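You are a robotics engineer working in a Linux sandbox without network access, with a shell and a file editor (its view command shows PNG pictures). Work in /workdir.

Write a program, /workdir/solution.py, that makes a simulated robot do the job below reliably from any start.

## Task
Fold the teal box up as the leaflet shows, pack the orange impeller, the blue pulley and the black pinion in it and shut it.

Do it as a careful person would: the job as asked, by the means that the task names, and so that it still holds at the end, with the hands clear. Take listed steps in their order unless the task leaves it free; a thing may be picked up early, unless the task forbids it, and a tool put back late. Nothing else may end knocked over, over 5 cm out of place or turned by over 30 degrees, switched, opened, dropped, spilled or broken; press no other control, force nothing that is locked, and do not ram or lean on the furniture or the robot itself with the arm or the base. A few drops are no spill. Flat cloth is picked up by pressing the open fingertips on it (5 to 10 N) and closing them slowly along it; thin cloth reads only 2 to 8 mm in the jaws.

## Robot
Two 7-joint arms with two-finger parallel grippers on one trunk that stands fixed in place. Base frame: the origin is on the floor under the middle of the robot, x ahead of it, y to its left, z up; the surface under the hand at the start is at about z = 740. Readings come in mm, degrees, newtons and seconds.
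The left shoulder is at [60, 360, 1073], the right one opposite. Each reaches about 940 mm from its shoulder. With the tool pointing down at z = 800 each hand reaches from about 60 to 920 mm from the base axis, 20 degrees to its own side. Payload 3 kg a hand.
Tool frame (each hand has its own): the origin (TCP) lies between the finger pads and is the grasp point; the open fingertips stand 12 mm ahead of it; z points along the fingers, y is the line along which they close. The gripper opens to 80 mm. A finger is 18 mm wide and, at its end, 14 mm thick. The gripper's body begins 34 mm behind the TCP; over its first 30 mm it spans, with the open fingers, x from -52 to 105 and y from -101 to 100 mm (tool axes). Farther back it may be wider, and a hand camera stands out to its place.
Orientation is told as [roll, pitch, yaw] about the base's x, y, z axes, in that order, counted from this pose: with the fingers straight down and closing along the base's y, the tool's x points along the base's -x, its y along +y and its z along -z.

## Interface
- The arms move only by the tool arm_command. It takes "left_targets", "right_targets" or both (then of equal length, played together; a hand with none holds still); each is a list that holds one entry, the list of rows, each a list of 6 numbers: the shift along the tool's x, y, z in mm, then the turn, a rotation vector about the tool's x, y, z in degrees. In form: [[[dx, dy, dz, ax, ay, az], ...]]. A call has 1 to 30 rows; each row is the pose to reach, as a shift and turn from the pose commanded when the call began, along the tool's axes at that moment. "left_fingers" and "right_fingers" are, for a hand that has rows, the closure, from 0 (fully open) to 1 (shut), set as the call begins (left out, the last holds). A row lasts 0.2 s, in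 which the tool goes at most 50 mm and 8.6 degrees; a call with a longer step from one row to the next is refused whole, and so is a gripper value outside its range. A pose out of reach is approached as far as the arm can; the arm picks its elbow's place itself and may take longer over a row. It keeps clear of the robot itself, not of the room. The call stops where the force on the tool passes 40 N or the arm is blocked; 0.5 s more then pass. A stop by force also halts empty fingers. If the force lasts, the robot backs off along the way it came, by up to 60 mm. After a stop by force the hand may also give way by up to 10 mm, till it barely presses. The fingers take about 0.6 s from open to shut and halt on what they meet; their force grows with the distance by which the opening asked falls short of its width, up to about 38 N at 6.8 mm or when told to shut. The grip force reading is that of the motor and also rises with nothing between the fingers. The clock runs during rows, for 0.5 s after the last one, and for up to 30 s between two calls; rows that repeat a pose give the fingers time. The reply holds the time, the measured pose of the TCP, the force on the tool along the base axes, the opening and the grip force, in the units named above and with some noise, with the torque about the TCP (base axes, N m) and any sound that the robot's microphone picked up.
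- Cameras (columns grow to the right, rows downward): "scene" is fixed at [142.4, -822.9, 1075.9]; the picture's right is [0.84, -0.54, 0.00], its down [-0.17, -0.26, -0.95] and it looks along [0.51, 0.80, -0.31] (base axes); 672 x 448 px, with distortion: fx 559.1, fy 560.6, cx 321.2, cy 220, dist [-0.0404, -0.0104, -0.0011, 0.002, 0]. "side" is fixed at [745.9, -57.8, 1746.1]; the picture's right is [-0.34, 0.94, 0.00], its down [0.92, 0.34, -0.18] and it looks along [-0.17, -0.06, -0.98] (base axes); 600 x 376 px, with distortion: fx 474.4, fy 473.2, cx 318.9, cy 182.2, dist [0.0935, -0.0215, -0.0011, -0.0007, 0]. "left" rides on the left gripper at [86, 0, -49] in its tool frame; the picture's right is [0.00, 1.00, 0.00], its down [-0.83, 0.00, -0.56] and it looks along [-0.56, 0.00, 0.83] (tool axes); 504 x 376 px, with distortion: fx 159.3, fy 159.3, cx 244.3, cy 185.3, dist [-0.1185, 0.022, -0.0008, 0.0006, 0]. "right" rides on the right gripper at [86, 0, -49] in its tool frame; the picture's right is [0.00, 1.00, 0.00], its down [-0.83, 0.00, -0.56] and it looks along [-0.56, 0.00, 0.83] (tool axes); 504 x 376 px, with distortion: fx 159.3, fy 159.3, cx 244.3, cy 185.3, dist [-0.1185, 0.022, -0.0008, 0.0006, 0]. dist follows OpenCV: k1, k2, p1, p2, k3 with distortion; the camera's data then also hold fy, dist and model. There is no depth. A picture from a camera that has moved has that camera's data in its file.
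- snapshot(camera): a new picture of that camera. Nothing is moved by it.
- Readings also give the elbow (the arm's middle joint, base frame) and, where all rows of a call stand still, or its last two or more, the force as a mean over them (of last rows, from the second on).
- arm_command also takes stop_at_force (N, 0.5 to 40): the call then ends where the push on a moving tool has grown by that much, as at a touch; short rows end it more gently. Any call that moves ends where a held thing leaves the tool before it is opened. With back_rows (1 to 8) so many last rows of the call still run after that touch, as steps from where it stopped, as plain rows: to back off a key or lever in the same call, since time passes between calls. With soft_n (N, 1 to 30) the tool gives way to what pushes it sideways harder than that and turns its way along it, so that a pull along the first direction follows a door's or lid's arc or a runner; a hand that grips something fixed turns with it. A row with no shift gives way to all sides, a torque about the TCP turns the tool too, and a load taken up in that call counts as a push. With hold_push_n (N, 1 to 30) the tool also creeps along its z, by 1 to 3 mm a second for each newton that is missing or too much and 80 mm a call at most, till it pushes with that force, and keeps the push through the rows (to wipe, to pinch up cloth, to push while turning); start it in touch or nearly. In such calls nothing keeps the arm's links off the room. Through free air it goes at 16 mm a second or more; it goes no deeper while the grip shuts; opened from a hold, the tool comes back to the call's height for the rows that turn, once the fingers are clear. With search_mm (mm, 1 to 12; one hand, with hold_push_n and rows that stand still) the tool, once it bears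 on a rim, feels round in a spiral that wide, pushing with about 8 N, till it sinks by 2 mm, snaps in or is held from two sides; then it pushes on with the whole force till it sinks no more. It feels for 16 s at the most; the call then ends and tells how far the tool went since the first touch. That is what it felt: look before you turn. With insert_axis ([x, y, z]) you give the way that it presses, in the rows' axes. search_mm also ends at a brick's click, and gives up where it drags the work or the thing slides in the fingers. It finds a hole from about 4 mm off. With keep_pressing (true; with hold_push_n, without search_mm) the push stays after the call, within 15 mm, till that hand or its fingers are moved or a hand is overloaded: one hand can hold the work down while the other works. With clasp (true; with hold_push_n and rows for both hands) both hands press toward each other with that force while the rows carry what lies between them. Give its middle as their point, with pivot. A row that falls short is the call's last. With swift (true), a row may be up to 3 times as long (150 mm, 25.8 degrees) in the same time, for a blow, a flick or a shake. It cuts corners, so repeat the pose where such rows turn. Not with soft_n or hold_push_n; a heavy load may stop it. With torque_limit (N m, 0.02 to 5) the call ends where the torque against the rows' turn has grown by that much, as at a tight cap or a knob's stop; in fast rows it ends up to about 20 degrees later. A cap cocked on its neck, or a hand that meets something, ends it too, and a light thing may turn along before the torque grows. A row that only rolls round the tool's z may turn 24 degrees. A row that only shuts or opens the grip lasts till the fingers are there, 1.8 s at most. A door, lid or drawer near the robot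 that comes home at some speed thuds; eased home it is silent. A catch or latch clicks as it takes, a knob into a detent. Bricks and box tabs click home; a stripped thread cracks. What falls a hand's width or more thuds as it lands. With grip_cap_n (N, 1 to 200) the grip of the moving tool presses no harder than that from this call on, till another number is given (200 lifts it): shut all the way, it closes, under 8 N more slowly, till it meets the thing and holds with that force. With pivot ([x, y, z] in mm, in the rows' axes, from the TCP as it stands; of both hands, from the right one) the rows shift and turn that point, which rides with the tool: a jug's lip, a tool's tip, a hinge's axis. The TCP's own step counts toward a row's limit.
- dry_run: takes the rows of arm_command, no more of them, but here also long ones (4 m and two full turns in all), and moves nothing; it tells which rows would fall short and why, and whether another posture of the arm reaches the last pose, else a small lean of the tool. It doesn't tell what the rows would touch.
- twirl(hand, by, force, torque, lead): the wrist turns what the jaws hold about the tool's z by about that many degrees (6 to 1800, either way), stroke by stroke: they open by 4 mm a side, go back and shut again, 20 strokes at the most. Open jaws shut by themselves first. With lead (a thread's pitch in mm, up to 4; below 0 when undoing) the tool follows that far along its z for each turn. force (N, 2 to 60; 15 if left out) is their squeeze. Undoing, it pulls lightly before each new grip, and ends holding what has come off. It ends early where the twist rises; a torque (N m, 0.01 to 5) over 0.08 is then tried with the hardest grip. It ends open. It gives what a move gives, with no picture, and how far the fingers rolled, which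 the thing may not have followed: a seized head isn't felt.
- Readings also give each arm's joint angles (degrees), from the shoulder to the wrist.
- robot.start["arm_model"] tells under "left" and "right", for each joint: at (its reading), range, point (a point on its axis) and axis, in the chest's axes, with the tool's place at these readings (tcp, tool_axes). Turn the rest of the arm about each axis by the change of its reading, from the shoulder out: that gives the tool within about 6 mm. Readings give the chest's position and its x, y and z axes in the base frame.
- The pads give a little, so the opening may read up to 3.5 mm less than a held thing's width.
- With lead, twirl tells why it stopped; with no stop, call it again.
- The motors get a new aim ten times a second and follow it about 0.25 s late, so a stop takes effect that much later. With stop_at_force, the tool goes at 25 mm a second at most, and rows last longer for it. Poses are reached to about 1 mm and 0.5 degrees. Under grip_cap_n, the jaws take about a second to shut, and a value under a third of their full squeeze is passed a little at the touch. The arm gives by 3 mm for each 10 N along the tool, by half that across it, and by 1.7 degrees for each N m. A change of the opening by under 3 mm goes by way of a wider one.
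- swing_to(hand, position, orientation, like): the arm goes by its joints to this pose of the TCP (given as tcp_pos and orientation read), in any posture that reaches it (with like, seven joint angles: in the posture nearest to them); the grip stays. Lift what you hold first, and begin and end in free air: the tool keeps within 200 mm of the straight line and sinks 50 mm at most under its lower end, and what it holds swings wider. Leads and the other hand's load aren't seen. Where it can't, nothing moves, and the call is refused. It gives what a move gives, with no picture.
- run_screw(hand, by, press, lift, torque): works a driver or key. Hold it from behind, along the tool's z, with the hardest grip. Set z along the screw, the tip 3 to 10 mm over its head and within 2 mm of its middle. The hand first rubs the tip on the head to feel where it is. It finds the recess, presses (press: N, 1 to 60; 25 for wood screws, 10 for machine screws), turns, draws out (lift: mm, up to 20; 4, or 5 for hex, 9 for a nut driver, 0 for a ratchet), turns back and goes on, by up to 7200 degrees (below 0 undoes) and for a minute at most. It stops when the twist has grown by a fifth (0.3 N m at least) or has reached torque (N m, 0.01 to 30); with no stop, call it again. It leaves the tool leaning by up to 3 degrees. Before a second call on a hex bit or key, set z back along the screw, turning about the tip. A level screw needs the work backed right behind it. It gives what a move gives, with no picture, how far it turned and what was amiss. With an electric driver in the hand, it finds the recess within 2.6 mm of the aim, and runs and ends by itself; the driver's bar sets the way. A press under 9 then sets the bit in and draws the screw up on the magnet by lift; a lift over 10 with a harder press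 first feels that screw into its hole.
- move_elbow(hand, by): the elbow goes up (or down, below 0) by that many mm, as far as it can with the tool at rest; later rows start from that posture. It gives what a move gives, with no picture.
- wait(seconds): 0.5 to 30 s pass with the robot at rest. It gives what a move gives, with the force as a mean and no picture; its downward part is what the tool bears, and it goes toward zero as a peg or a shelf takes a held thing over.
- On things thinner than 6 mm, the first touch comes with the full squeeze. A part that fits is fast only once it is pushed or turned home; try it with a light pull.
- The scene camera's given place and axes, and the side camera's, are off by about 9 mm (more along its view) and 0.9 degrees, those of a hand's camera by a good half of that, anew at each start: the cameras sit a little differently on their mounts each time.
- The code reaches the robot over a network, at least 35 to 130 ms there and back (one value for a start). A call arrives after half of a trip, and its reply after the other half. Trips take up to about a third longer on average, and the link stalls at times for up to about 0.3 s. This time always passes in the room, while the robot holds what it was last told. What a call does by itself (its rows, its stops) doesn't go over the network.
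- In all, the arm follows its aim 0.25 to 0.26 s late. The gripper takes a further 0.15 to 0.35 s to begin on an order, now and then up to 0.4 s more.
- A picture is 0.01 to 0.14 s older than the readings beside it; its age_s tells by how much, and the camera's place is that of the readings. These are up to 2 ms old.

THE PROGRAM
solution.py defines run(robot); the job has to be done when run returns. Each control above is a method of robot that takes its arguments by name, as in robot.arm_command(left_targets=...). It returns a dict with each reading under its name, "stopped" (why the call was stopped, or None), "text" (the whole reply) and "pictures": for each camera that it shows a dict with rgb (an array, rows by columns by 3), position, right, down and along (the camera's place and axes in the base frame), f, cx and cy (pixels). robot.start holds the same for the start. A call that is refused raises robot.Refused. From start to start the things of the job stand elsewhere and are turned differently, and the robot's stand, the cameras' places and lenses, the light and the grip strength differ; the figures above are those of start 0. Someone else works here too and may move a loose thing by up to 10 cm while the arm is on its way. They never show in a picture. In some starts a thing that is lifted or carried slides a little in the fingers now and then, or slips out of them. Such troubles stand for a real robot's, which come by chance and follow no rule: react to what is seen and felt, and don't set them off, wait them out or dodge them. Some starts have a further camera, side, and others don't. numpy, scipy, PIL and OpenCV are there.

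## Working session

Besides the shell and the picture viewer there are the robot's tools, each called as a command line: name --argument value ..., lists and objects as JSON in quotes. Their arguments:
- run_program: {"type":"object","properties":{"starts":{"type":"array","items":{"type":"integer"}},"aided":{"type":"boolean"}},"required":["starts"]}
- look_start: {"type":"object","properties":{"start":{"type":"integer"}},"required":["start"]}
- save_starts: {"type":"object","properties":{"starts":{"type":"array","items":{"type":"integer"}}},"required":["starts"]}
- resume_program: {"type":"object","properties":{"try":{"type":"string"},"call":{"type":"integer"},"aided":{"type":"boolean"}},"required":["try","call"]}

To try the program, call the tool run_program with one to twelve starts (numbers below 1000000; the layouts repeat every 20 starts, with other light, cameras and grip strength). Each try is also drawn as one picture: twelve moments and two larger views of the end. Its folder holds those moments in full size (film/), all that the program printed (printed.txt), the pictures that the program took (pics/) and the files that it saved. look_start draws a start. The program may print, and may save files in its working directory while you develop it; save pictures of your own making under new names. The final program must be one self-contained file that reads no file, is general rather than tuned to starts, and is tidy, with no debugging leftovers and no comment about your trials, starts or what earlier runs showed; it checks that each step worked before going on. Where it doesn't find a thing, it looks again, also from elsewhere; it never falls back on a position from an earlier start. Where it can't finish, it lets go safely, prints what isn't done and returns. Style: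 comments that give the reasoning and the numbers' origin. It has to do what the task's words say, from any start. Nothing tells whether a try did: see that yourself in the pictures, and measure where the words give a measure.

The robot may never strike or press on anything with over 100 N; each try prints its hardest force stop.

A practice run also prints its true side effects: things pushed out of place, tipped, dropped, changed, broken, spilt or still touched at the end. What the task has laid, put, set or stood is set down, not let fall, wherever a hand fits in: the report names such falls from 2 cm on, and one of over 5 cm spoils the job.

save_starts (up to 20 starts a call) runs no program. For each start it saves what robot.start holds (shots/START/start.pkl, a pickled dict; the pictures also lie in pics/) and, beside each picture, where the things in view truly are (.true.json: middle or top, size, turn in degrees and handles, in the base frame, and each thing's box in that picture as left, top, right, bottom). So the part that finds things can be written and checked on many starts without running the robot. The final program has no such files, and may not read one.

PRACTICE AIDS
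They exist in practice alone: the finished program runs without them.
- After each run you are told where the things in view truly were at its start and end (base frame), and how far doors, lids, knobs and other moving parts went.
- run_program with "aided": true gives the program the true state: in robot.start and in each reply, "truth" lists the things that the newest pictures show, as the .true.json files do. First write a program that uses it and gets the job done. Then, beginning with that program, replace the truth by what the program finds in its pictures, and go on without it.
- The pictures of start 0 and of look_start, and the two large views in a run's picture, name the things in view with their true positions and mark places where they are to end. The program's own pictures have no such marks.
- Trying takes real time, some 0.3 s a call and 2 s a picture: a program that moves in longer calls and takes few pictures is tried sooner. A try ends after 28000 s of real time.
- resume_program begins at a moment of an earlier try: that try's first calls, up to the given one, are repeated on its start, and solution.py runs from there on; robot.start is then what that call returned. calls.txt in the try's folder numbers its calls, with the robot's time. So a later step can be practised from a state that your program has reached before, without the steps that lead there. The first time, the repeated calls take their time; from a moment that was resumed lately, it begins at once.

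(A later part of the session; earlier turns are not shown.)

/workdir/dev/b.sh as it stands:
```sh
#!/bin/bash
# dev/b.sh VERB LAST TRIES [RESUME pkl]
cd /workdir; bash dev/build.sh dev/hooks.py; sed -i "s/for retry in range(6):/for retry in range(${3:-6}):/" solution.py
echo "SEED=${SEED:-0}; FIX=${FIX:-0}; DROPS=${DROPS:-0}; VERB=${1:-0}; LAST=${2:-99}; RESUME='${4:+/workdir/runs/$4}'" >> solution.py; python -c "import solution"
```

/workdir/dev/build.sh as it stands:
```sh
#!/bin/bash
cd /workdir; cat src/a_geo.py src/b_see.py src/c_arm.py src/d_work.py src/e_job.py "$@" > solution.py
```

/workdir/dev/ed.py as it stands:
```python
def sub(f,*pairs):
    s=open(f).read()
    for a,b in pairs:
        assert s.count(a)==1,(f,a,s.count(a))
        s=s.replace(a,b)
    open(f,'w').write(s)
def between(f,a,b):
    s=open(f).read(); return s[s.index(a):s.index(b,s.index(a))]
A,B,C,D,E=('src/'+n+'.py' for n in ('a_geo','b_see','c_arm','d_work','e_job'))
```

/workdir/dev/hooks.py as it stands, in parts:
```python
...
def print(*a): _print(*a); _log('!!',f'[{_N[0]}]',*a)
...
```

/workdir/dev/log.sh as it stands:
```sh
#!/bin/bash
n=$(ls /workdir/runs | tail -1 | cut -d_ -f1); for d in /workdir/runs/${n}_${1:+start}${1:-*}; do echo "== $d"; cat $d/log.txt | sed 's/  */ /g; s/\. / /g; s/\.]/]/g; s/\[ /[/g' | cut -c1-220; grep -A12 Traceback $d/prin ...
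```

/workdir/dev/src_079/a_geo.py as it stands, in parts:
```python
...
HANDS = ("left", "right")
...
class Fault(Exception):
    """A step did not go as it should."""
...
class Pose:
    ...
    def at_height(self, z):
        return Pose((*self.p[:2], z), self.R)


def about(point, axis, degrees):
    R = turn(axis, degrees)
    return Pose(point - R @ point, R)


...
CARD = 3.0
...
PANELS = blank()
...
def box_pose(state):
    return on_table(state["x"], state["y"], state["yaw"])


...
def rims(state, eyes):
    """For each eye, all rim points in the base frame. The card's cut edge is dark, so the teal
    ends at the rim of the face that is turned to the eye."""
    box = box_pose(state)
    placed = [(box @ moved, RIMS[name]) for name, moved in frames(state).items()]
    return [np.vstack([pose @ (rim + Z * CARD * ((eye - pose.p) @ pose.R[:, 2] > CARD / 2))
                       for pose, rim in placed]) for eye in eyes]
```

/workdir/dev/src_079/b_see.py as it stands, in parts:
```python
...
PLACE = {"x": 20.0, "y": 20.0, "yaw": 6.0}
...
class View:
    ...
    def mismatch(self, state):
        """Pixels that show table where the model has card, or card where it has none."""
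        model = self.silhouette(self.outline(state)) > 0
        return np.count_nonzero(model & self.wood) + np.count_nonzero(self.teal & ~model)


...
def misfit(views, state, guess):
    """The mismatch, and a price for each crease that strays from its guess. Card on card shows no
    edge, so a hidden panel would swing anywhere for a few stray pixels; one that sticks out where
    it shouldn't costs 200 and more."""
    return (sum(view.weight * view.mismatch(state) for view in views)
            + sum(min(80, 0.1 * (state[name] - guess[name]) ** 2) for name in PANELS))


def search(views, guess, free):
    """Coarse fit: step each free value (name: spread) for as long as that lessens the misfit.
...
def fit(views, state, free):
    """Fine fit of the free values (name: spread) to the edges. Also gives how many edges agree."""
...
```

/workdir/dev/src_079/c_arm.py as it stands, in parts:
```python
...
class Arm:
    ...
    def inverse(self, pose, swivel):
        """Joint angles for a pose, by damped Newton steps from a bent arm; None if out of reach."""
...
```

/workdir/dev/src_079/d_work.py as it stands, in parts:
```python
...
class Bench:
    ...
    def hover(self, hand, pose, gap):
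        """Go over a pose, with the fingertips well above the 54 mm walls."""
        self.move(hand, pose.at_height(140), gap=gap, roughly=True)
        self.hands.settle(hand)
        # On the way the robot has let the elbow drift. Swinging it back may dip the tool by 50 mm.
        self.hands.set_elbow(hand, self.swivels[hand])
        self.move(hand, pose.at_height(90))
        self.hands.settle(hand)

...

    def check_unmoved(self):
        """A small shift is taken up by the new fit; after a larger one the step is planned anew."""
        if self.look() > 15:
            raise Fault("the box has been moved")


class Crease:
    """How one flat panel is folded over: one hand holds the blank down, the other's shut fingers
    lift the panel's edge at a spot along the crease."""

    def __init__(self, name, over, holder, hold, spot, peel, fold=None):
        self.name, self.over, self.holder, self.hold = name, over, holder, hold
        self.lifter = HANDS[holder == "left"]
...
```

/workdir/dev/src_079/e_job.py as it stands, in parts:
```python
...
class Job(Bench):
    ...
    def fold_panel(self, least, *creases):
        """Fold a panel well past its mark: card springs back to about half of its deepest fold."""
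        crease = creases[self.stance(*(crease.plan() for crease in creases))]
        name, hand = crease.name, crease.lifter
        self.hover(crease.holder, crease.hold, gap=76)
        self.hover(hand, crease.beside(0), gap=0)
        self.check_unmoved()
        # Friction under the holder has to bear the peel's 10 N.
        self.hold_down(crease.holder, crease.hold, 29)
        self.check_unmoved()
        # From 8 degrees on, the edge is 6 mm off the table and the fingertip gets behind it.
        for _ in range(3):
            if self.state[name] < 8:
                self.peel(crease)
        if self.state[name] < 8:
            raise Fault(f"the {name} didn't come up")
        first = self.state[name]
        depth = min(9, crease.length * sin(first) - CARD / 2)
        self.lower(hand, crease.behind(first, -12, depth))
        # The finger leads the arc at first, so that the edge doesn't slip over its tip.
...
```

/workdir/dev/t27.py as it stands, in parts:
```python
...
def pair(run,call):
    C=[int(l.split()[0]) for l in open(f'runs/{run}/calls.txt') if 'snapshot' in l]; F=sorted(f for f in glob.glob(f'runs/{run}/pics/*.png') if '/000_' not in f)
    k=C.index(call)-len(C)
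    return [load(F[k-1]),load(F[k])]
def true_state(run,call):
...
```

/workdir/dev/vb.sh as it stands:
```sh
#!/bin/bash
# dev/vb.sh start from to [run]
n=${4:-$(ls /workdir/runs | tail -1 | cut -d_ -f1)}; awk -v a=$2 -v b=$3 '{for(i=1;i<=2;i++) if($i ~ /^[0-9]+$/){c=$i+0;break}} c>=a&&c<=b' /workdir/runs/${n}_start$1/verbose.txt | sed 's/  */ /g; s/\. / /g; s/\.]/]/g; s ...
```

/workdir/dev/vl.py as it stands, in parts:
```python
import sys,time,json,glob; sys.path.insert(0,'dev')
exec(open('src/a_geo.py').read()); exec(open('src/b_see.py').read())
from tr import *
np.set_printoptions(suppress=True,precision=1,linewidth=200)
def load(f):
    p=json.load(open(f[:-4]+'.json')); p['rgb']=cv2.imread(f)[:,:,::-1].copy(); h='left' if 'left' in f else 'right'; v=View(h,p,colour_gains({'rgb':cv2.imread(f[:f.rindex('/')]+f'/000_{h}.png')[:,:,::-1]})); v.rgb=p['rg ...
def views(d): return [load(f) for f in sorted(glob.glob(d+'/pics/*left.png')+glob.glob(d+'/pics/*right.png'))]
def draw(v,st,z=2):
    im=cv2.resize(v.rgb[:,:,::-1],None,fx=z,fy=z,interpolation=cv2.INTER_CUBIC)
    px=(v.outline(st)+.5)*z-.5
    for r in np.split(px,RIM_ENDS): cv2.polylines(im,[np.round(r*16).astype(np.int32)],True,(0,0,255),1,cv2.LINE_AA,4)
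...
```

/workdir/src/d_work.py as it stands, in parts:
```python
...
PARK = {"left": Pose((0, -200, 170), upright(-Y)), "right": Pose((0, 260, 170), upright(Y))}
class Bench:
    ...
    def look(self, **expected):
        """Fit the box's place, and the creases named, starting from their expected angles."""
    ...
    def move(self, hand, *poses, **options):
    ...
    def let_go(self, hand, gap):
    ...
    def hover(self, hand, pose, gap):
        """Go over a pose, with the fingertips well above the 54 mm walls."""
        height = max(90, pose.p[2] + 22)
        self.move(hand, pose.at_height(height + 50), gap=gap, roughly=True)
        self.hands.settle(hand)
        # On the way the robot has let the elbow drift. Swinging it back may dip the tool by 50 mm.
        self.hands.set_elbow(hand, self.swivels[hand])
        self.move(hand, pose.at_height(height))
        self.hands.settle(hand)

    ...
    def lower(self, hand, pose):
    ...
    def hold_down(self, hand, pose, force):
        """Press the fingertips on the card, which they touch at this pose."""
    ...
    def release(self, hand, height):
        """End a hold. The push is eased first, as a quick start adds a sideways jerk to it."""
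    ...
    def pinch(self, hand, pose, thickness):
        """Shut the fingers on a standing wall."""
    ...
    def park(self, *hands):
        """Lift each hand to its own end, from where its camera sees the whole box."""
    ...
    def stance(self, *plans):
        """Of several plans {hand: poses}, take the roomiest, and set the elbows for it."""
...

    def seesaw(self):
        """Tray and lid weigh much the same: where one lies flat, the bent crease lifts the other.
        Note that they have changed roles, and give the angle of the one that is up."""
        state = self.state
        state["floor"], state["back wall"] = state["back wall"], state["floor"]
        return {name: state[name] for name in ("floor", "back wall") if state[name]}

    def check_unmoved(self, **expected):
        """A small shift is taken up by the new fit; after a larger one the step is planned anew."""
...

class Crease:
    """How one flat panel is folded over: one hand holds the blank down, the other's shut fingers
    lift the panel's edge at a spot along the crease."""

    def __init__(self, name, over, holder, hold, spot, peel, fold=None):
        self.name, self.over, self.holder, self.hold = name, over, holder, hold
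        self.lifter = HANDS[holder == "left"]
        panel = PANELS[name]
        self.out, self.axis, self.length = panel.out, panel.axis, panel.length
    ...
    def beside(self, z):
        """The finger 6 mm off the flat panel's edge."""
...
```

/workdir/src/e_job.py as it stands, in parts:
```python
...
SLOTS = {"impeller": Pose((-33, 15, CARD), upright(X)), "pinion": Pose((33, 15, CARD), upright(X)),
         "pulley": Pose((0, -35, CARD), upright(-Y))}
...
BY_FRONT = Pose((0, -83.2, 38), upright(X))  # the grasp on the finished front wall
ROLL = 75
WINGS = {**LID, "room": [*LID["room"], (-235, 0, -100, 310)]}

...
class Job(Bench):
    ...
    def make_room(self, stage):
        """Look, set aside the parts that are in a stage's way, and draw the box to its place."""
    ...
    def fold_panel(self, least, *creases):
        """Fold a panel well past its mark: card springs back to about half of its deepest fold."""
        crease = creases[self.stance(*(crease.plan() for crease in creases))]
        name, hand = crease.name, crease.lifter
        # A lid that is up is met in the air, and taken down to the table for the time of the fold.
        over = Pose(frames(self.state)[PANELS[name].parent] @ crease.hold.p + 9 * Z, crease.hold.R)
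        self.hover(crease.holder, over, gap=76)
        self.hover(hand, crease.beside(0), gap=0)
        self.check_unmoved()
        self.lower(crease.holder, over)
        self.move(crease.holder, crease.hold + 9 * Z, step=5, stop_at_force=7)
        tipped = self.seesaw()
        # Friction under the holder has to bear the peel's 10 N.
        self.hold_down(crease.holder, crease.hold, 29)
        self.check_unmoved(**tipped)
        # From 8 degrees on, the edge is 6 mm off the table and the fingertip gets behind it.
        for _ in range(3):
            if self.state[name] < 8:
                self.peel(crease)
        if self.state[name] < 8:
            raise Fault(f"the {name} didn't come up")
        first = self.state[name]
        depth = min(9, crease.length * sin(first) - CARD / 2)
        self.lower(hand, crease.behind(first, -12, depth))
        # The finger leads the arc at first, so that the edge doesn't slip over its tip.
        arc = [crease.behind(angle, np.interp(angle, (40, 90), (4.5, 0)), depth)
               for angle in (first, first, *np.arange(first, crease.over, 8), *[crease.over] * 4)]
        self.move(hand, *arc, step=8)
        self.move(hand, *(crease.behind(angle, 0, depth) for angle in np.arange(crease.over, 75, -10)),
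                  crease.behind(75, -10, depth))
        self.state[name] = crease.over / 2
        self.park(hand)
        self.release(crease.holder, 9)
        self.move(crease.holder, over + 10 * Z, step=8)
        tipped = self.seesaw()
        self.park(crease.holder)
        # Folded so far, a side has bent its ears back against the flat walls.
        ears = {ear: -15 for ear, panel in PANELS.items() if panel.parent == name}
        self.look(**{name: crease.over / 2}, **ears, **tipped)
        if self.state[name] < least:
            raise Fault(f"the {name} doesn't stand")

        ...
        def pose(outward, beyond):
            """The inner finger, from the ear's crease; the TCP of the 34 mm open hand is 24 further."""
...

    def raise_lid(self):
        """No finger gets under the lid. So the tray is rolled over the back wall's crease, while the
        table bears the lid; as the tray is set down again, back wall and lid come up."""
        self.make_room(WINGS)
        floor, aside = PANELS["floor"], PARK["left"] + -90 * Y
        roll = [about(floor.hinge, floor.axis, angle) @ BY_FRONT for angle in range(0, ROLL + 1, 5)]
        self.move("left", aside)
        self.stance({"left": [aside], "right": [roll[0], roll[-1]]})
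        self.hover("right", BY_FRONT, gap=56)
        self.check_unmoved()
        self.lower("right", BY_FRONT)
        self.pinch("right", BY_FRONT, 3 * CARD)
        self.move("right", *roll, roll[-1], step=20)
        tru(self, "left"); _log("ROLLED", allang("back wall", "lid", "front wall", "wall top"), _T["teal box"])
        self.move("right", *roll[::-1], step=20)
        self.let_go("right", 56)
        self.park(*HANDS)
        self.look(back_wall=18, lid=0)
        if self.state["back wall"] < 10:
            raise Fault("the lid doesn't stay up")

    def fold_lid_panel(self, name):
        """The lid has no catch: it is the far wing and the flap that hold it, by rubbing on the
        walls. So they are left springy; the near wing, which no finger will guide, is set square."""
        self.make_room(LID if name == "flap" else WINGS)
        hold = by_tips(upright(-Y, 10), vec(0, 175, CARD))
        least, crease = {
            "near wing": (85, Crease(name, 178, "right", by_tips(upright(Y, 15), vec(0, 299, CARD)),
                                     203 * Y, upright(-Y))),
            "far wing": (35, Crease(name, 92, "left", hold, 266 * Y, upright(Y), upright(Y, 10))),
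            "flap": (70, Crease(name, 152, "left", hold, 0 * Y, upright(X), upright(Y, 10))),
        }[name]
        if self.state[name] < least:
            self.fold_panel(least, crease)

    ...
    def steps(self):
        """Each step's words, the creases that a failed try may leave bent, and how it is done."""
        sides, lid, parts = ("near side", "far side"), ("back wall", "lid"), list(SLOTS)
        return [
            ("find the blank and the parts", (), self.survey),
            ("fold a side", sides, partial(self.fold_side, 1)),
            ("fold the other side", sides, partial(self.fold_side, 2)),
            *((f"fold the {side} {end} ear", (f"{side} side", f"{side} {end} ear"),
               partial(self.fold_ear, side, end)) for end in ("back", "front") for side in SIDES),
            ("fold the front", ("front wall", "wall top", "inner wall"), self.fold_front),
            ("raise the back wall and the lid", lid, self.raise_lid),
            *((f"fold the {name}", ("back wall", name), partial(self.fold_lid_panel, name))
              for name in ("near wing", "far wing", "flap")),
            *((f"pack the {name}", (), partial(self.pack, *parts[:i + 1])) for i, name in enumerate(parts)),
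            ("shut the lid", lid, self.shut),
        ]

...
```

View /workdir/dev/v/a.png

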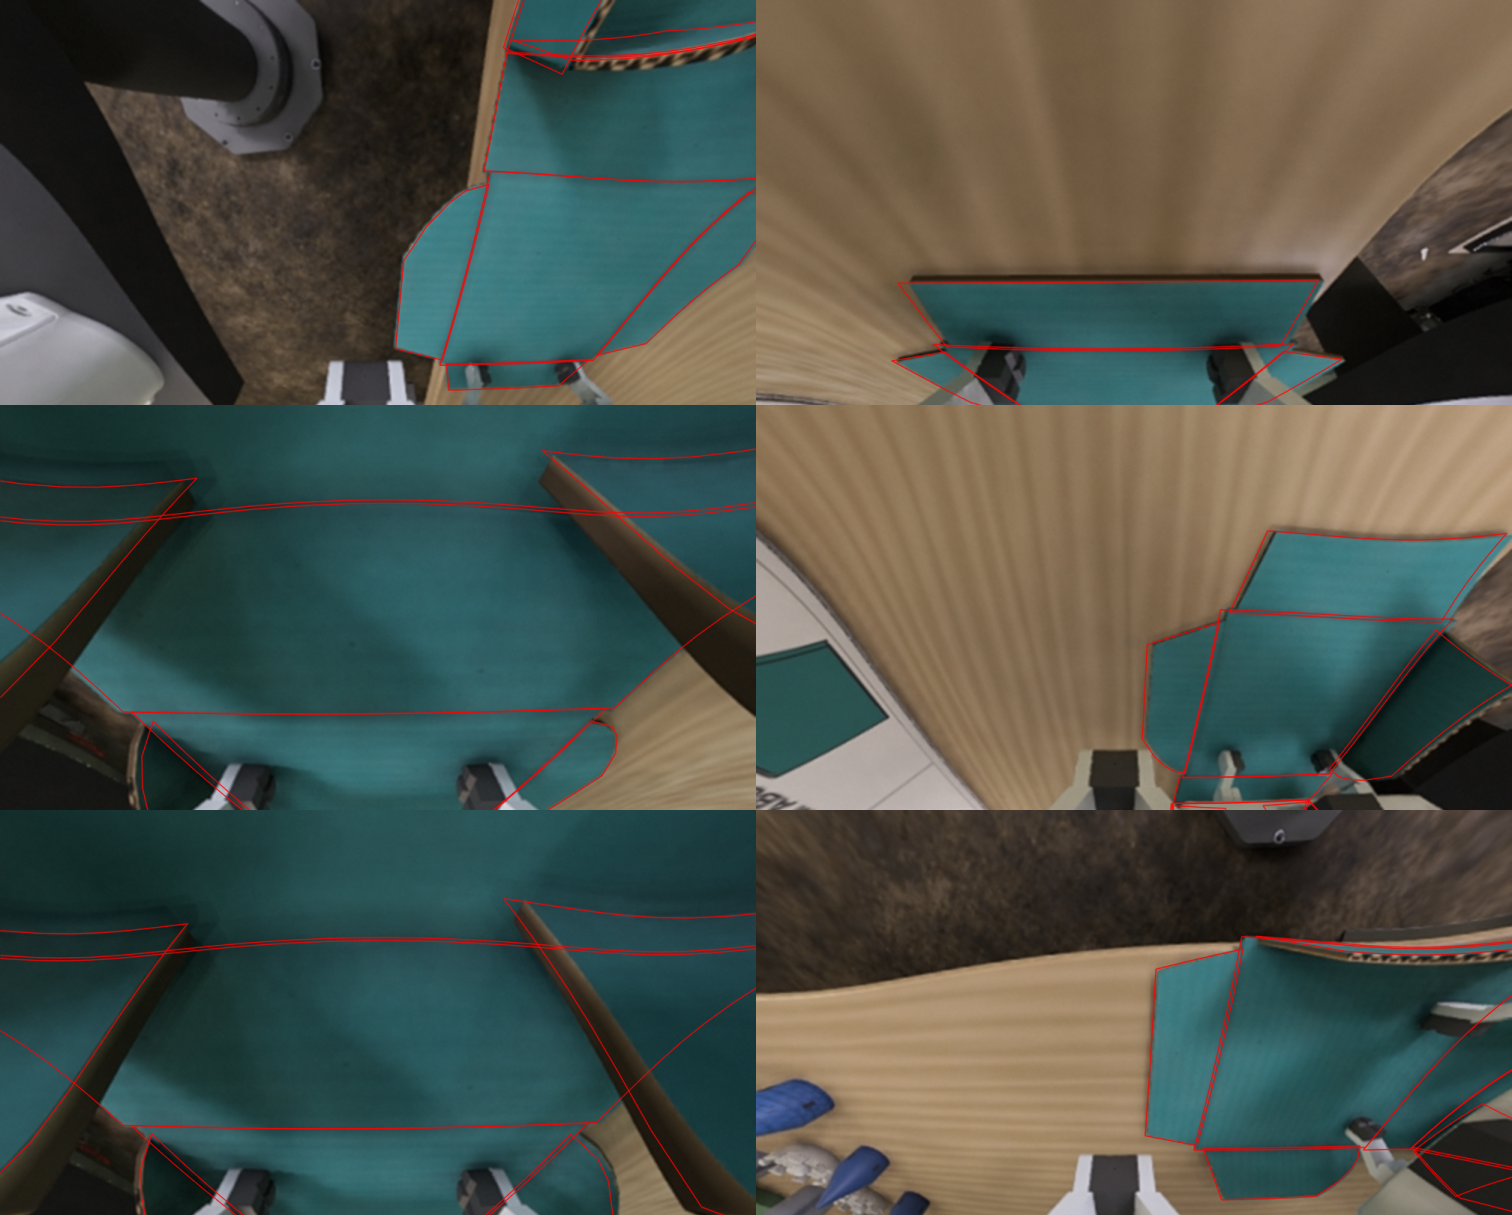

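```bash
cd /workdir; cat > dev/t28.py <<'E'
import sys; A_=sys.argv[:]; sys.argv=sys.argv[:1]
exec(open('dev/t27.py').read())
run=A_[1]; ims=[]
for c in map(int,A_[2:]):
    tr,got,prev=true_state(run,c); V=pair(run,c)
    guess=dict(prev)
    if not prev['floor'] : guess['floor'],guess['back wall']=prev['back wall'],0
    def e(s): return (box_pose(s).inverse()@box_pose(tr).p)[:2].round(1),round((s['yaw']-tr['yaw']+180)%360-180,1)
    for v in V: v.weight=min(1,np.linalg.norm(rims(guess,[Z])[0]-v.given.p,axis=1).min()/80)**2
    print(c,'w',[round(v.weight,2) for v in V],'guess',e(guess),round(guess['floor']),round(guess['lid']),'true mis',[v.mismatch(tr) for v in V],'got',e(got),[v.mismatch(got) for v in V])
    for lid in (guess['lid'],0):
      g={**guess,'lid':lid}
      for nm,f in (('guess',g),('search',search(V,g,PLACE))):
        s,n=fit(V,f,PLACE); print('   lid',round(lid),nm,e(f),'->',e(s),n,round(misfit(V,s,g)),[v.mismatch(s) for v in V])
E
python3 dev/t28.py 080_start154 339 409 449 492
```

```text
339 w [1, np.float64(0.91)] guess (array([0.6, 0.7]), np.float64(-0.5)) 23 -2 true mis [np.int64(1253), np.int64(502)] got (array([-1.2, 10.9]), np.float64(2.2)) [np.int64(3438), np.int64(2261)]
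   lid -2 guess (array([0.6, 0.7]), np.float64(-0.5)) -> (array([ 0.4, -1.4]), np.float64(-0.2)) 53 7240 [np.int64(1948), np.int64(5821)]
   lid -2 search (array([ 4.1, 10.9]), np.float64(-0.5)) -> (array([-4.3, 10.1]), np.float64(2.8)) 35 4863 [np.int64(2727), np.int64(2350)]
   lid 0 guess (array([0.6, 0.7]), np.float64(-0.5)) -> (array([0.8, 0.5]), np.float64(-0.4)) 160 1512 [np.int64(1220), np.int64(321)]
   lid 0 search (array([0.6, 0.7]), np.float64(-0.5)) -> (array([0.8, 0.5]), np.float64(-0.4)) 160 1512 [np.int64(1220), np.int64(321)]
409 w [1, np.float64(0.83)] guess (array([0.8, 2.1]), np.float64(-0.1)) 20 -2 true mis [np.int64(1432), np.int64(227)] got (array([-4.7,  8.7]), np.float64(3.3)) [np.int64(2724), np.int64(2845)]
   lid -2 guess (array([0.8, 2.1]), np.float64(-0.1)) -> (array([-4.7,  8.7]), np.float64(3.3)) 35 5069 [np.int64(2732), np.int64(2831)]
   lid -2 search (array([4.5, 8.3]), np.float64(-0.1)) -> (array([-4.7,  8.8]), np.float64(3.3)) 36 5080 [np.int64(2732), np.int64(2845)]
   lid 0 guess (array([0.8, 2.1]), np.float64(-0.1)) -> (array([1.1, 0.8]), np.float64(0.0)) 144 1623 [np.int64(1259), np.int64(441)]
   lid 0 search (array([0.8, 2.1]), np.float64(-0.1)) -> (array([1.1, 0.8]), np.float64(0.0)) 144 1623 [np.int64(1259), np.int64(441)]
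449 w [np.float64(0.12), 1] guess (array([0.9, 0.9]), np.float64(-0.7)) 18 -2 true mis [np.int64(6174), np.int64(5984)] got (array([-1., -0.]), np.float64(-0.6)) [np.int64(6150), np.int64(6877)]
   lid -2 guess (array([0.9, 0.9]), np.float64(-0.7)) -> (array([-1.,  0.]), np.float64(-0.6)) 76 7807 [np.int64(7650), np.int64(6873)]
   lid -2 search (array([-3.1,  0.6]), np.float64(-0.7)) -> (array([-1., -0.]), np.float64(-0.6)) 77 7815 [np.int64(7686), np.int64(6877)]
   lid 0 guess (array([0.9, 0.9]), np.float64(-0.7)) -> (array([-0.6,  0.1]), np.float64(-0.6)) 120 5945 [np.int64(7078), np.int64(5081)]
   lid 0 search (array([0.9, 0.9]), np.float64(-0.7)) -> (array([-0.6,  0.1]), np.float64(-0.6)) 120 5945 [np.int64(7078), np.int64(5081)]
492 w [np.float64(0.12), 1] guess (array([0.5, 3.3]), np.float64(-0.0)) 19 -2 true mis [np.int64(5248), np.int64(944)] got (array([-0.6,  1.9]), np.float64(0.3)) [np.int64(5101), np.int64(1020)]
   lid -2 guess (array([0.5, 3.3]), np.float64(-0.0)) -> (array([-0.7,  1.8]), np.float64(0.3)) 90 1772 [np.int64(6518), np.int64(1018)]
   lid -2 search (array([0.5, 3.3]), np.float64(-0.0)) -> (array([-0.7,  1.8]), np.float64(0.3)) 90 1772 [np.int64(6518), np.int64(1018)]
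   lid 0 guess (array([0.5, 3.3]), np.float64(-0.0)) -> (array([-0.2,  1.1]), np.float64(0.1)) 133 1642 [np.int64(7031), np.int64(829)]
   lid 0 search (array([0.5, 3.3]), np.float64(-0.0)) -> (array([-0.2,  1.1]), np.float64(0.1)) 133 1642 [np.int64(7031), np.int64(829)]
```

```bash
cd /workdir; for s in 152 153 154 155 156 157 158 159 160 161 162 163; do a=$(grep '^#8' runs/072_start$s/log.txt | sed 's/.*call \([0-9]*\).*/\1/'); b=$(grep '^#11' runs/072_start$s/log.txt | sed 's/.*call \([0-9]*\).*/\1/'); echo $s $(bash dev/vb.sh $s $a $b 072 | grep -o 'GAP -\?[0-9]*' | cut -d' ' -f2 | tr '\n' ' '); done; bash dev/vb.sh 154 296 317 080;  bash dev/vb.sh 154 431 514 080
```

```text
152 32 32 32 43 42 42 41 45 27 23 37 36 38 42 44 43 41 45 44 28 25 26 32 29 28
153 33 25 25 40 42 42 42 42 37 38 37 37 42 42 44 41 25 22 36 33 34 43 41 41 45 41 27 25 26 33 44 44 27 25
154 43 39 41 26 20 35 30 30 44 45 43 43 44 36 37 37 42 45 36 45 30 28 26 19 45 28 28
155 31 29 29 44 45 45 43 40 38 38 44 44 44 25 22 35 34 39 43 31 31 23 29 28 28
156 24 21 22 35 36 36 35 38 31 31 31 31 37 37 38 32 40 41 25 22 28 25 28 39 41 41 41 42 34 35 34 36 40 33 27 26 24 25 30 27
157 26 23 24 36 36 36 36 36 32 32 32 31 37 37 40 36 40 40 25 21 30 28 29 41 42 43 43 43 33 33 34 35 39 32 44 44 26 26 24 21 30 30
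158 35 33 33 25 23 40 40 42 44 29 27 31 36 30 29
159 305 5 306 5 309 7 22 23 23 23 20 16 16 16 15 20 23 23 19 36 21 24 25 22 42 43 44 45 29 29 32 36 43 43 27 25
160 40 35 35 43 45 44 44 44 39 39 38 44 45 42 26 22 26 23 24 38 39 37 38 38 27 28 29 32 37 27 29 27 27 23 43 44 26 25
161 33 30 28 45 44 26 22 40 37 39 45 45 28 26 28 32 43 40 42 23 23
162 34 34 33 43 43 25 25 41 37 36 44 44 43 42 43 24 23 26 33 43 45 27 23
163 28 27 27 41 43 42 42 43 38 39 36 35 41 41 45 41 45 26 22 36 34 33 42 43 44 42 45 29 27 26 33 41 42 24 23
 297 l 1 [5.5 -200.4 170.7] F [0 0 0] g 30.2 fw=90 wt=80 iw=99 nfe=90 ffe=90 fbe=95 
 look 299 517,-54,178 mv0 err -1,1,0 n 237 | 
 300 l 3 [1.9 -288.5 170 ] F [0 1 0] g 30.2 nbe=91 
 302 r 12 [-0.5 -83.3 136.8] F [0 0 0] g 55.7 ns=89 fs=89 
 303 r 2 [1.2 -83 92 ] F [0 1 0] g 55.7 
 look 305 519,-53,178 mv2 err 1,2,-0 n 172 | 
 306 r 1 [0.3 -83 91.1] F [1 1 0] g 55.7 
 307 r 11 S [-0.4 -83.2 37.6] F [0 1 0] g 55.7 
 308 r 6 [-0.5 -83.2 37.7] F [-1 0 0] g 9.0 
 309 r 17 [-1.4 78.1 174.7] F [-1 1 2] g 9.0 bw=73 
ROLLED bw=73.3 lid=0.0 fw=90.5 wt=80.4 {'name': 'teal box', 'centre': [516.0, -120.0, 824.0], 'size': [163.0, 173.0, 3.0], 'yaw': 178.0, 'tilt': 73, 'foot_top_z': [741.0, 908.0], 'at': 310}
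 311 r 16 [-1.4 -83.9 38.8] F [1 1 4] g 9.0 iw=101 bw=22 
 312 r 6 G [-1.4 -83.9 38.9] F [0 1 0] g 55.7 wt=79 
 313 r 3 [-1.2 -81.8 97.1] F [0 0 0] g 55.7 
 314 r 1 [-1.3 -81.8 98.9] F [0 0 0] g 55.7 
 315 l 12 [9.1 -199.8 168.1] F [0 -1 -1] g 30.2 
 look 317 518,-52,178 mv2 err -0,1,-0 n 266 bw~23 lid~-2 | 
#9 fold the near wing call 317 t=491
 431 l 1 [12 -201.7 170.8] F [0 0 1] g 0.0 
 look 433 527,-54,176 mv0 err -0,1,-1 n 343 | 
 434 l 11 [-0.9 167.2 137.2] F [-1 1 0] g 76.2 GAP 25 sw 1 42
 435 l 2 [-1.000e-01 1.634e+02 9.010e+01] F [0 0 0] g 76.2 GAP 33 sw 2 42
 436 r 4 [-137.3 263.5 137.9] F [1 1 1] g 0.0 GAP 43 sw 2 45
 437 r 2 [-140.2 264.7 93.4] F [-1 -1 0] g 0.0 GAP 42 sw 2 46
 look 439 528,-54,176 mv2 err 1,1,-1 n 156 | 
 440 l 1 [-1.000e-01 1.649e+02 9.060e+01] F [0 0 0] g 76.2 GAP 42 sw 2 46
 441 l 9 S [0.3 164.8 52.3] F [1 0 0] g 76.2 
 442 l 6 S [-0.2 172.6 26.2] F [1 0 1] g 76.2 
 443 l 1 [-0.2 172.4 26.3] F [0 1 0] g 76.2 
 444 l 1 S [-0.2 172.4 26.2] F [0 0 -1] g 76.2 
 445 l 5 S [-1.000e-01 1.736e+02 1.680e+01] F [1 0 1] g 76.2 touch lid=-0 
 446 l 9 HKI [-1.000e-01 1.737e+02 1.630e+01] F [6 -6 22] g 76.1 
 447 l 9 HKI [-0 173.6 16.2] F [9 -10 29] g 76.1 
 look 449 526,-55,176 mv2 err -1,4,-1 TIP18 n 130 floor~15 | 
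 450 r 1 [-138.8 267 92.6] F [0 1 0] g 0.0 other 30 
 451 r 16 S [-138.6 266.8 16.3] F [0 0 -1] g 0.0 other 31 GAP 41 sw 2 46
 452 r 4 S [-139.8 266.2 12.7] F [0 0 1] g 0.0 touch other 31 GAP 40 sw 2 46
 453 r 1 [-140.4 267.2 12.6] F [0 1 -1] g 0.0 other 31 GAP 40 sw 2 46
 454 r 8 [-132.8 267.7 14.4] F [-14 1 -1] g 0.0 other 31 fw=2 GAP 43 sw 2 45
 455 r 12 [-114 268.1 48.7] F [-11 4 5] g 0.0 other 31 fw=56 
 456 r 3 [-144.8 266.8 42.6] F [1 1 0] g 0.0 other 31 fw=25 GAP 38 sw 2 45
 look 458 530,-54,176 mv4 err 2,6,-0 TIP18 n 59 fw~32 | 
 459 r 2 [-141.5 267.3 43.5] F [0 0 0] g 0.0 other 31 
 460 r 4 S [-141.4 268.7 28.9] F [0 0 0] g 0.0 other 31 
 461 r 16 [-92.5 267 51.6] F [-4 0 4] g 0.0 other 29 fw=87 
 462 r 3 [-113.6 266.2 49.8] F [0 0 0] g 0.0 other 31 fw=58 
 463 r 3 [-113 266.8 147.7] F [0 0 0] g 0.0 other 31 fw=44 
 464 r 3 [-20.5 257.4 171.9] F [0 1 0] g 0.0 other 29 GAP 44 sw 2 42
 465 l 9 HKI [0.3 173.3 16.6] F [-1 0 5] g 76.1 GAP 44 sw 2 42
 466 l 2 [0.7 171.8 22.4] F [1 -1 0] g 76.2 GAP 43 sw 2 42
 467 l 5 [0.8 165.2 60.4] F [1 -1 0] g 76.2 GAP 38 sw 2 42
 468 l 3 [1 167.7 134.2] F [0 0 0] g 76.2 GAP 27 sw 2 42
 469 l 11 [15.2 -200.2 172.3] F [0 0 0] g 76.2 
 look 471 528,-55,176 mv3 err -0,0,0 n 335 fw~44 bw~19 | 
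#11 fold the flap call 471 t=728
 472 l 1 [14.3 -199.2 169.6] F [0 0 1] g 76.2 
 look 474 528,-55,176 mv0 err -0,0,0 n 328 | 
 476 l 11 [3.1 168 143 ] F [1 -2 0] g 76.2 GAP 25 sw 1 29
 477 l 2 [-2.7 164.3 88.2] F [1 0 0] g 76.2 GAP 33 sw 2 29
 478 r 12 [1.5 363.1 141.1] F [1 1 0] g 0.0 
 480 r 2 [-2.2 364.6 90.2] F [0 0 0] g 0.0 
 look 482 529,-53,176 mv2 err 1,2,-0 n 155 | 
 483 l 1 [-1.000e-01 1.643e+02 8.740e+01] F [1 1 -1] g 76.2 
 484 l 8 S [-1.2 162.6 49.5] F [1 0 0] g 76.2 
 485 l 6 S [-0.5 171.3 22 ] F [0 0 0] g 76.2 
 486 l 1 [-0.7 171.3 22.4] F [0 1 0] g 76.2 
 487 l 1 S [-0.7 171.3 22.5] F [0 1 0] g 76.2 
 488 l 5 S [-1.6 170.1 16.7] F [1 0 1] g 76.2 touch 
 489 l 9 HKI [-2.1 170.9 16.2] F [7 -9 20] g 76.2 
 490 l 9 HKI [-2.2 171 16.1] F [7 -11 30] g 76.2 
 look 492 528,-55,176 mv2 err -1,6,0 TIP18 n 158 floor~17 | 
 493 r 1 [-3.000e-01 3.653e+02 9.040e+01] F [-1 -1 0] g 0.0 other 33 
 494 r 15 S [0.9 364.3 18.7] F [0 0 0] g 0.0 other 33 
 495 r 5 S [-0.5 364.4 12.6] F [-1 0 1] g 0.0 touch other 32 
 496 r 1 [-0.7 363.1 13.2] F [0 0 0] g 0.0 other 31 
 497 r 8 [-2.000e-01 3.577e+02 1.300e+01] F [1 14 6] g 0.0 other 31 
 498 r 12 [-0.5 337.6 48 ] F [-1 8 7] g 0.0 other 31 flap=58 
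 499 r 2 [0.8 369.9 46.2] F [0 -1 0] g 0.0 other 32 flap=26 
 look 501 528,-55,176 mv1 err -1,5,0 TIP18 n 83 flap~32 | 
 502 r 12 [-0.8 360.7 44.7] F [1 0 0] g 0.0 other 34 
 503 r 5 S [-0.9 360.3 24.5] F [1 -1 0] g 0.0 other 33 
 504 r 24 [-1.2 279.8 29.8] F [0 0 2] g 0.0 other 31 flap=154 
 505 r 9 [-1.1 332.6 44.3] F [1 1 0] g 0.0 other 33 flap=82 
 506 r 3 [-0.8 331.4 149.2] F [0 0 0] g 0.0 other 31 
 507 r 3 [-16.4 259.2 170 ] F [0 0 0] g 0.0 other 30 
 508 l 9 HKI [-1.5 169.4 16.7] F [-1 2 4] g 75.9 
 509 l 2 [-0.4 169.6 22.5] F [-1 0 0] g 76.1 
 510 l 5 [-1.6 163.9 59.9] F [-1 0 0] g 76.1 GAP 40 sw 3 42
 511 l 3 [-0 164.3 142.5] F [0 0 -1] g 76.1 GAP 28 sw 3 42
 512 l 11 [13.8 -198.6 170 ] F [0 1 -1] g 76.1 
 look 514 528,-57,176 mv1 err -0,-1,-0 n 353 flap~81 bw~19 | 
#12 pack the impeller call 514 t=796
```

```bash
cd /workdir; python3 - <<'EOF'
exec(open('dev/ed.py').read())
sub(D,('''        height = max(90, pose.p[2] + 22)
        self.move(hand, pose.at_height(height + 50), gap=gap, roughly=True)
''','''        self.move(hand, pose.at_height(140), gap=gap, roughly=True)
'''),
('pose.at_height(height))','pose.at_height(90))'),
(between(D,'    def seesaw','class Crease'),'''    def check_unmoved(self):
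        """A small shift is taken up by the new fit; after a larger one the step is planned anew."""
        if self.look() > 15:
            raise Fault("the box has been moved")

    def seesaw(self):
        """Note that a raised lid has been pressed flat, or let up again. Tray and lid weigh much
        the same, so their bent crease lifts the one as far as it did the other."""
        self.state["floor"], self.state["back wall"] = self.state["back wall"], self.state["floor"]


'''))
sub(E,(between(E,'        # A lid that is up is met','        # From 8 degrees on'),'''        self.hover(crease.holder, crease.hold, gap=76)
        self.hover(hand, crease.beside(0), gap=0)
        self.check_unmoved()
        # The holder takes the card down to the table, where friction has to bear the peel's 10 N.
        self.seesaw()
        self.hold_down(crease.holder, crease.hold, 29)
        self.check_unmoved()
'''),
(between(E,'        self.release(crease.holder, 9)','        if self.state[name] < least:\n            raise'),'''        self.release(crease.holder, 9)
        self.move(crease.holder, crease.hold + 70 * Z, step=8)
        self.seesaw()
        self.park(crease.holder)
        # The lid comes back a little lower. A side has bent its ears back against the flat walls.
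        others = ({"back wall": self.state["back wall"]} if self.tray_made else
                  {ear: -15 for ear, panel in PANELS.items() if panel.parent == name})
        self.look(**{name: crease.over / 2}, **others)
'''),
('''ROLL = 75
''',''),
(between(E,'    def raise_lid','    def fold_lid_panel'),'''    def raise_lid(self):
        """No finger gets under the lid. So the tray is rolled over the back wall's crease, while the
        table bears the lid; as the tray is set down again, back wall and lid come up."""
        self.make_room(WINGS)
        floor, aside = PANELS["floor"], PARK["left"] + -90 * Y
        # Rolled by 70 degrees, they stay up by 17: room for a finger, and not in the hands' way.
        roll = [about(floor.hinge, floor.axis, angle) @ BY_FRONT for angle in range(0, 71, 5)]
        self.move("left", aside)
        self.stance({"left": [aside], "right": [roll[0], roll[-1]]})
        self.hover("right", BY_FRONT, gap=56)
        self.check_unmoved()
        self.lower("right", BY_FRONT)
        self.pinch("right", BY_FRONT, 3 * CARD)
        self.move("right", *roll, *roll[::-1], step=20)
        self.let_go("right", 56)
        self.park(*HANDS)
        self.look(back_wall=17)
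        if self.state["back wall"] < 12:
            raise Fault("the lid doesn't stay up")

'''),
('''("raise the back wall and the lid", lid, self.raise_lid)''','''("raise the back wall and the lid", ("back wall",), self.raise_lid)'''),
('''        sides, lid, parts = ("near side", "far side"), ("back wall", "lid"), list(SLOTS)''','''        sides, parts = ("near side", "far side"), list(SLOTS)'''),
('''("shut the lid", lid, self.shut)''','''("shut the lid", ("back wall", "lid"), self.shut)'''),
('''        """Each step's words, the creases that a failed try may leave bent, and how it is done."""''',
'''        """In the leaflet's order: each step's words, the creases that a failed try may leave bent,
        and how it is done."""'''))
EOF
diff dev/src_076/e_job.py src/e_job.py; bash dev/b.sh 0 15 3
```

```text
5,7c5,7
< # The TCP's height over a part's foot. In the box the gripper's body then just clears the walls; the
< # pulley is taken higher, as its thin upper flange would wedge in the notch across the pads.
< GRASP = {"impeller": 20.0, "pinion": 20.0, "pulley": 25.0}
---
> # The TCP's height over a part's foot. In the box the gripper's body then just clears the walls.
> # The pulley's thin upper flange would wedge in a seam of the pads at 20 and at 26.
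> GRASP = {"impeller": 20.0, "pinion": 20.0, "pulley": 23.0}
24a25
> BY_FRONT = Pose((0, -83.2, 38), upright(X))  # the grasp on the finished front wall
149c150
<                 grasps, thickness = [("left", Pose((0, -83.2, 38), upright(X)))], 3 * CARD
---
>                 grasps, thickness = [("left", BY_FRONT)], 3 * CARD
290c291,294
<         self.let_go("left", PARTS[name] + 10)
---
>         # A rim that clings to a pad comes off within 5 s, so the hand lingers low before it rises.
>         self.grip("left", PARTS[name] + 10, grip_cap_n=200)
>         self.move("left", *[self.aim("left") + 7 * Z] * 28)
>         self.rise()
319c323,324
<         # Friction under the holder has to bear the peel's 10 N.
---
>         # The holder takes the card down to the table, where friction has to bear the peel's 10 N.
>         self.seesaw()
339c344,346
<         self.release(crease.holder, 70)
---
>         self.release(crease.holder, 9)
>         self.move(crease.holder, crease.hold + 70 * Z, step=8)
>         self.seesaw()
341,343c348,351
<         # Folded so far, a side has bent its ears back against the flat walls.
<         ears = {ear: -15 for ear, panel in PANELS.items() if panel.parent == name}
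<         self.look(**{name: crease.over / 2}, **ears)
---
>         # The lid comes back a little lower. A side has bent its ears back against the flat walls.
>         others = ({"back wall": self.state["back wall"]} if self.tray_made else
>                   {ear: -15 for ear, panel in PANELS.items() if panel.parent == name})
>         self.look(**{name: crease.over / 2}, **others)
474a483,502
>     def raise_lid(self):
>         """No finger gets under the lid. So the tray is rolled over the back wall's crease, while the
>         table bears the lid; as the tray is set down again, back wall and lid come up."""
>         self.make_room(WINGS)
>         floor, aside = PANELS["floor"], PARK["left"] + -90 * Y
>         # Rolled by 70 degrees, they stay up by 17: room for a finger, and not in the hands' way.
>         roll = [about(floor.hinge, floor.axis, angle) @ BY_FRONT for angle in range(0, 71, 5)]
>         self.move("left", aside)
>         self.stance({"left": [aside], "right": [roll[0], roll[-1]]})
>         self.hover("right", BY_FRONT, gap=56)
>         self.check_unmoved()
>         self.lower("right", BY_FRONT)
>         self.pinch("right", BY_FRONT, 3 * CARD)
>         self.move("right", *roll, *roll[::-1], step=20)
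>         self.let_go("right", 56)
>         self.park(*HANDS)
>         self.look(back_wall=17)
>         if self.state["back wall"] < 12:
>             raise Fault("the lid doesn't stay up")
> 
489,515d516
<     def raise_lid(self):
<         """Swing the back wall and the lid up by the near wing; they stay a finger's room off the table."""
<         self.make_room(LID)
<         hold = by_tips(upright(-Y, 45), ON_FRONT)
<         grasp = Pose((75.5, 250, 33), turn(Y, -3) @ upright(Y, 20))
< 
<         def swung(angle):
<             return about(PANELS["back wall"].hinge, X, angle) @ grasp
< 
<         self.stance({"left": [hold], "right": [grasp, swung(66)]})
<         self.hover("left", hold, gap=80)
<         self.hover("right", grasp, gap=30)
<         self.check_unmoved()
<         self.hold_down("left", hold, 16)
<         self.check_unmoved()
<         self.lower("right", grasp)
<         self.pinch("right", grasp, CARD)
<         self.move("right", *map(swung, (*range(6, 67, 6), *range(60, 19, -5))), step=25)
<         self.grip("right", 30)
<         self.leave("right", -60 * swung(20).R[:, 2])
<         self.state["back wall"] = 16.0
<         self.release("left", 30)
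<         self.park(*HANDS)
<         self.look(back_wall=16, lid=0)
<         if self.state["back wall"] < 10:
<             raise Fault("the lid doesn't stay up")
< 
612a614,615
>         if self.state["floor"]:
>             self.seesaw()
623,624c626,628
<         """Each step's words, the creases that a failed try may leave bent, and how it is done."""
<         sides, lid, parts = ("near side", "far side"), ("back wall", "lid"), list(SLOTS)
---
>         """In the leaflet's order: each step's words, the creases that a failed try may leave bent,
>         and how it is done."""
>         sides, parts = ("near side", "far side"), list(SLOTS)
632c636,637
<             *((f"fold the {name}", (name,), partial(self.fold_lid_panel, name))
---
>             ("raise the back wall and the lid", ("back wall",), self.raise_lid),
>             *((f"fold the {name}", ("back wall", name), partial(self.fold_lid_panel, name))
634d638
<             ("raise the lid", lid, self.raise_lid),
636c640
<             ("shut the lid", lid, self.shut),
---
>             ("shut the lid", ("back wall", "lid"), self.shut),
```

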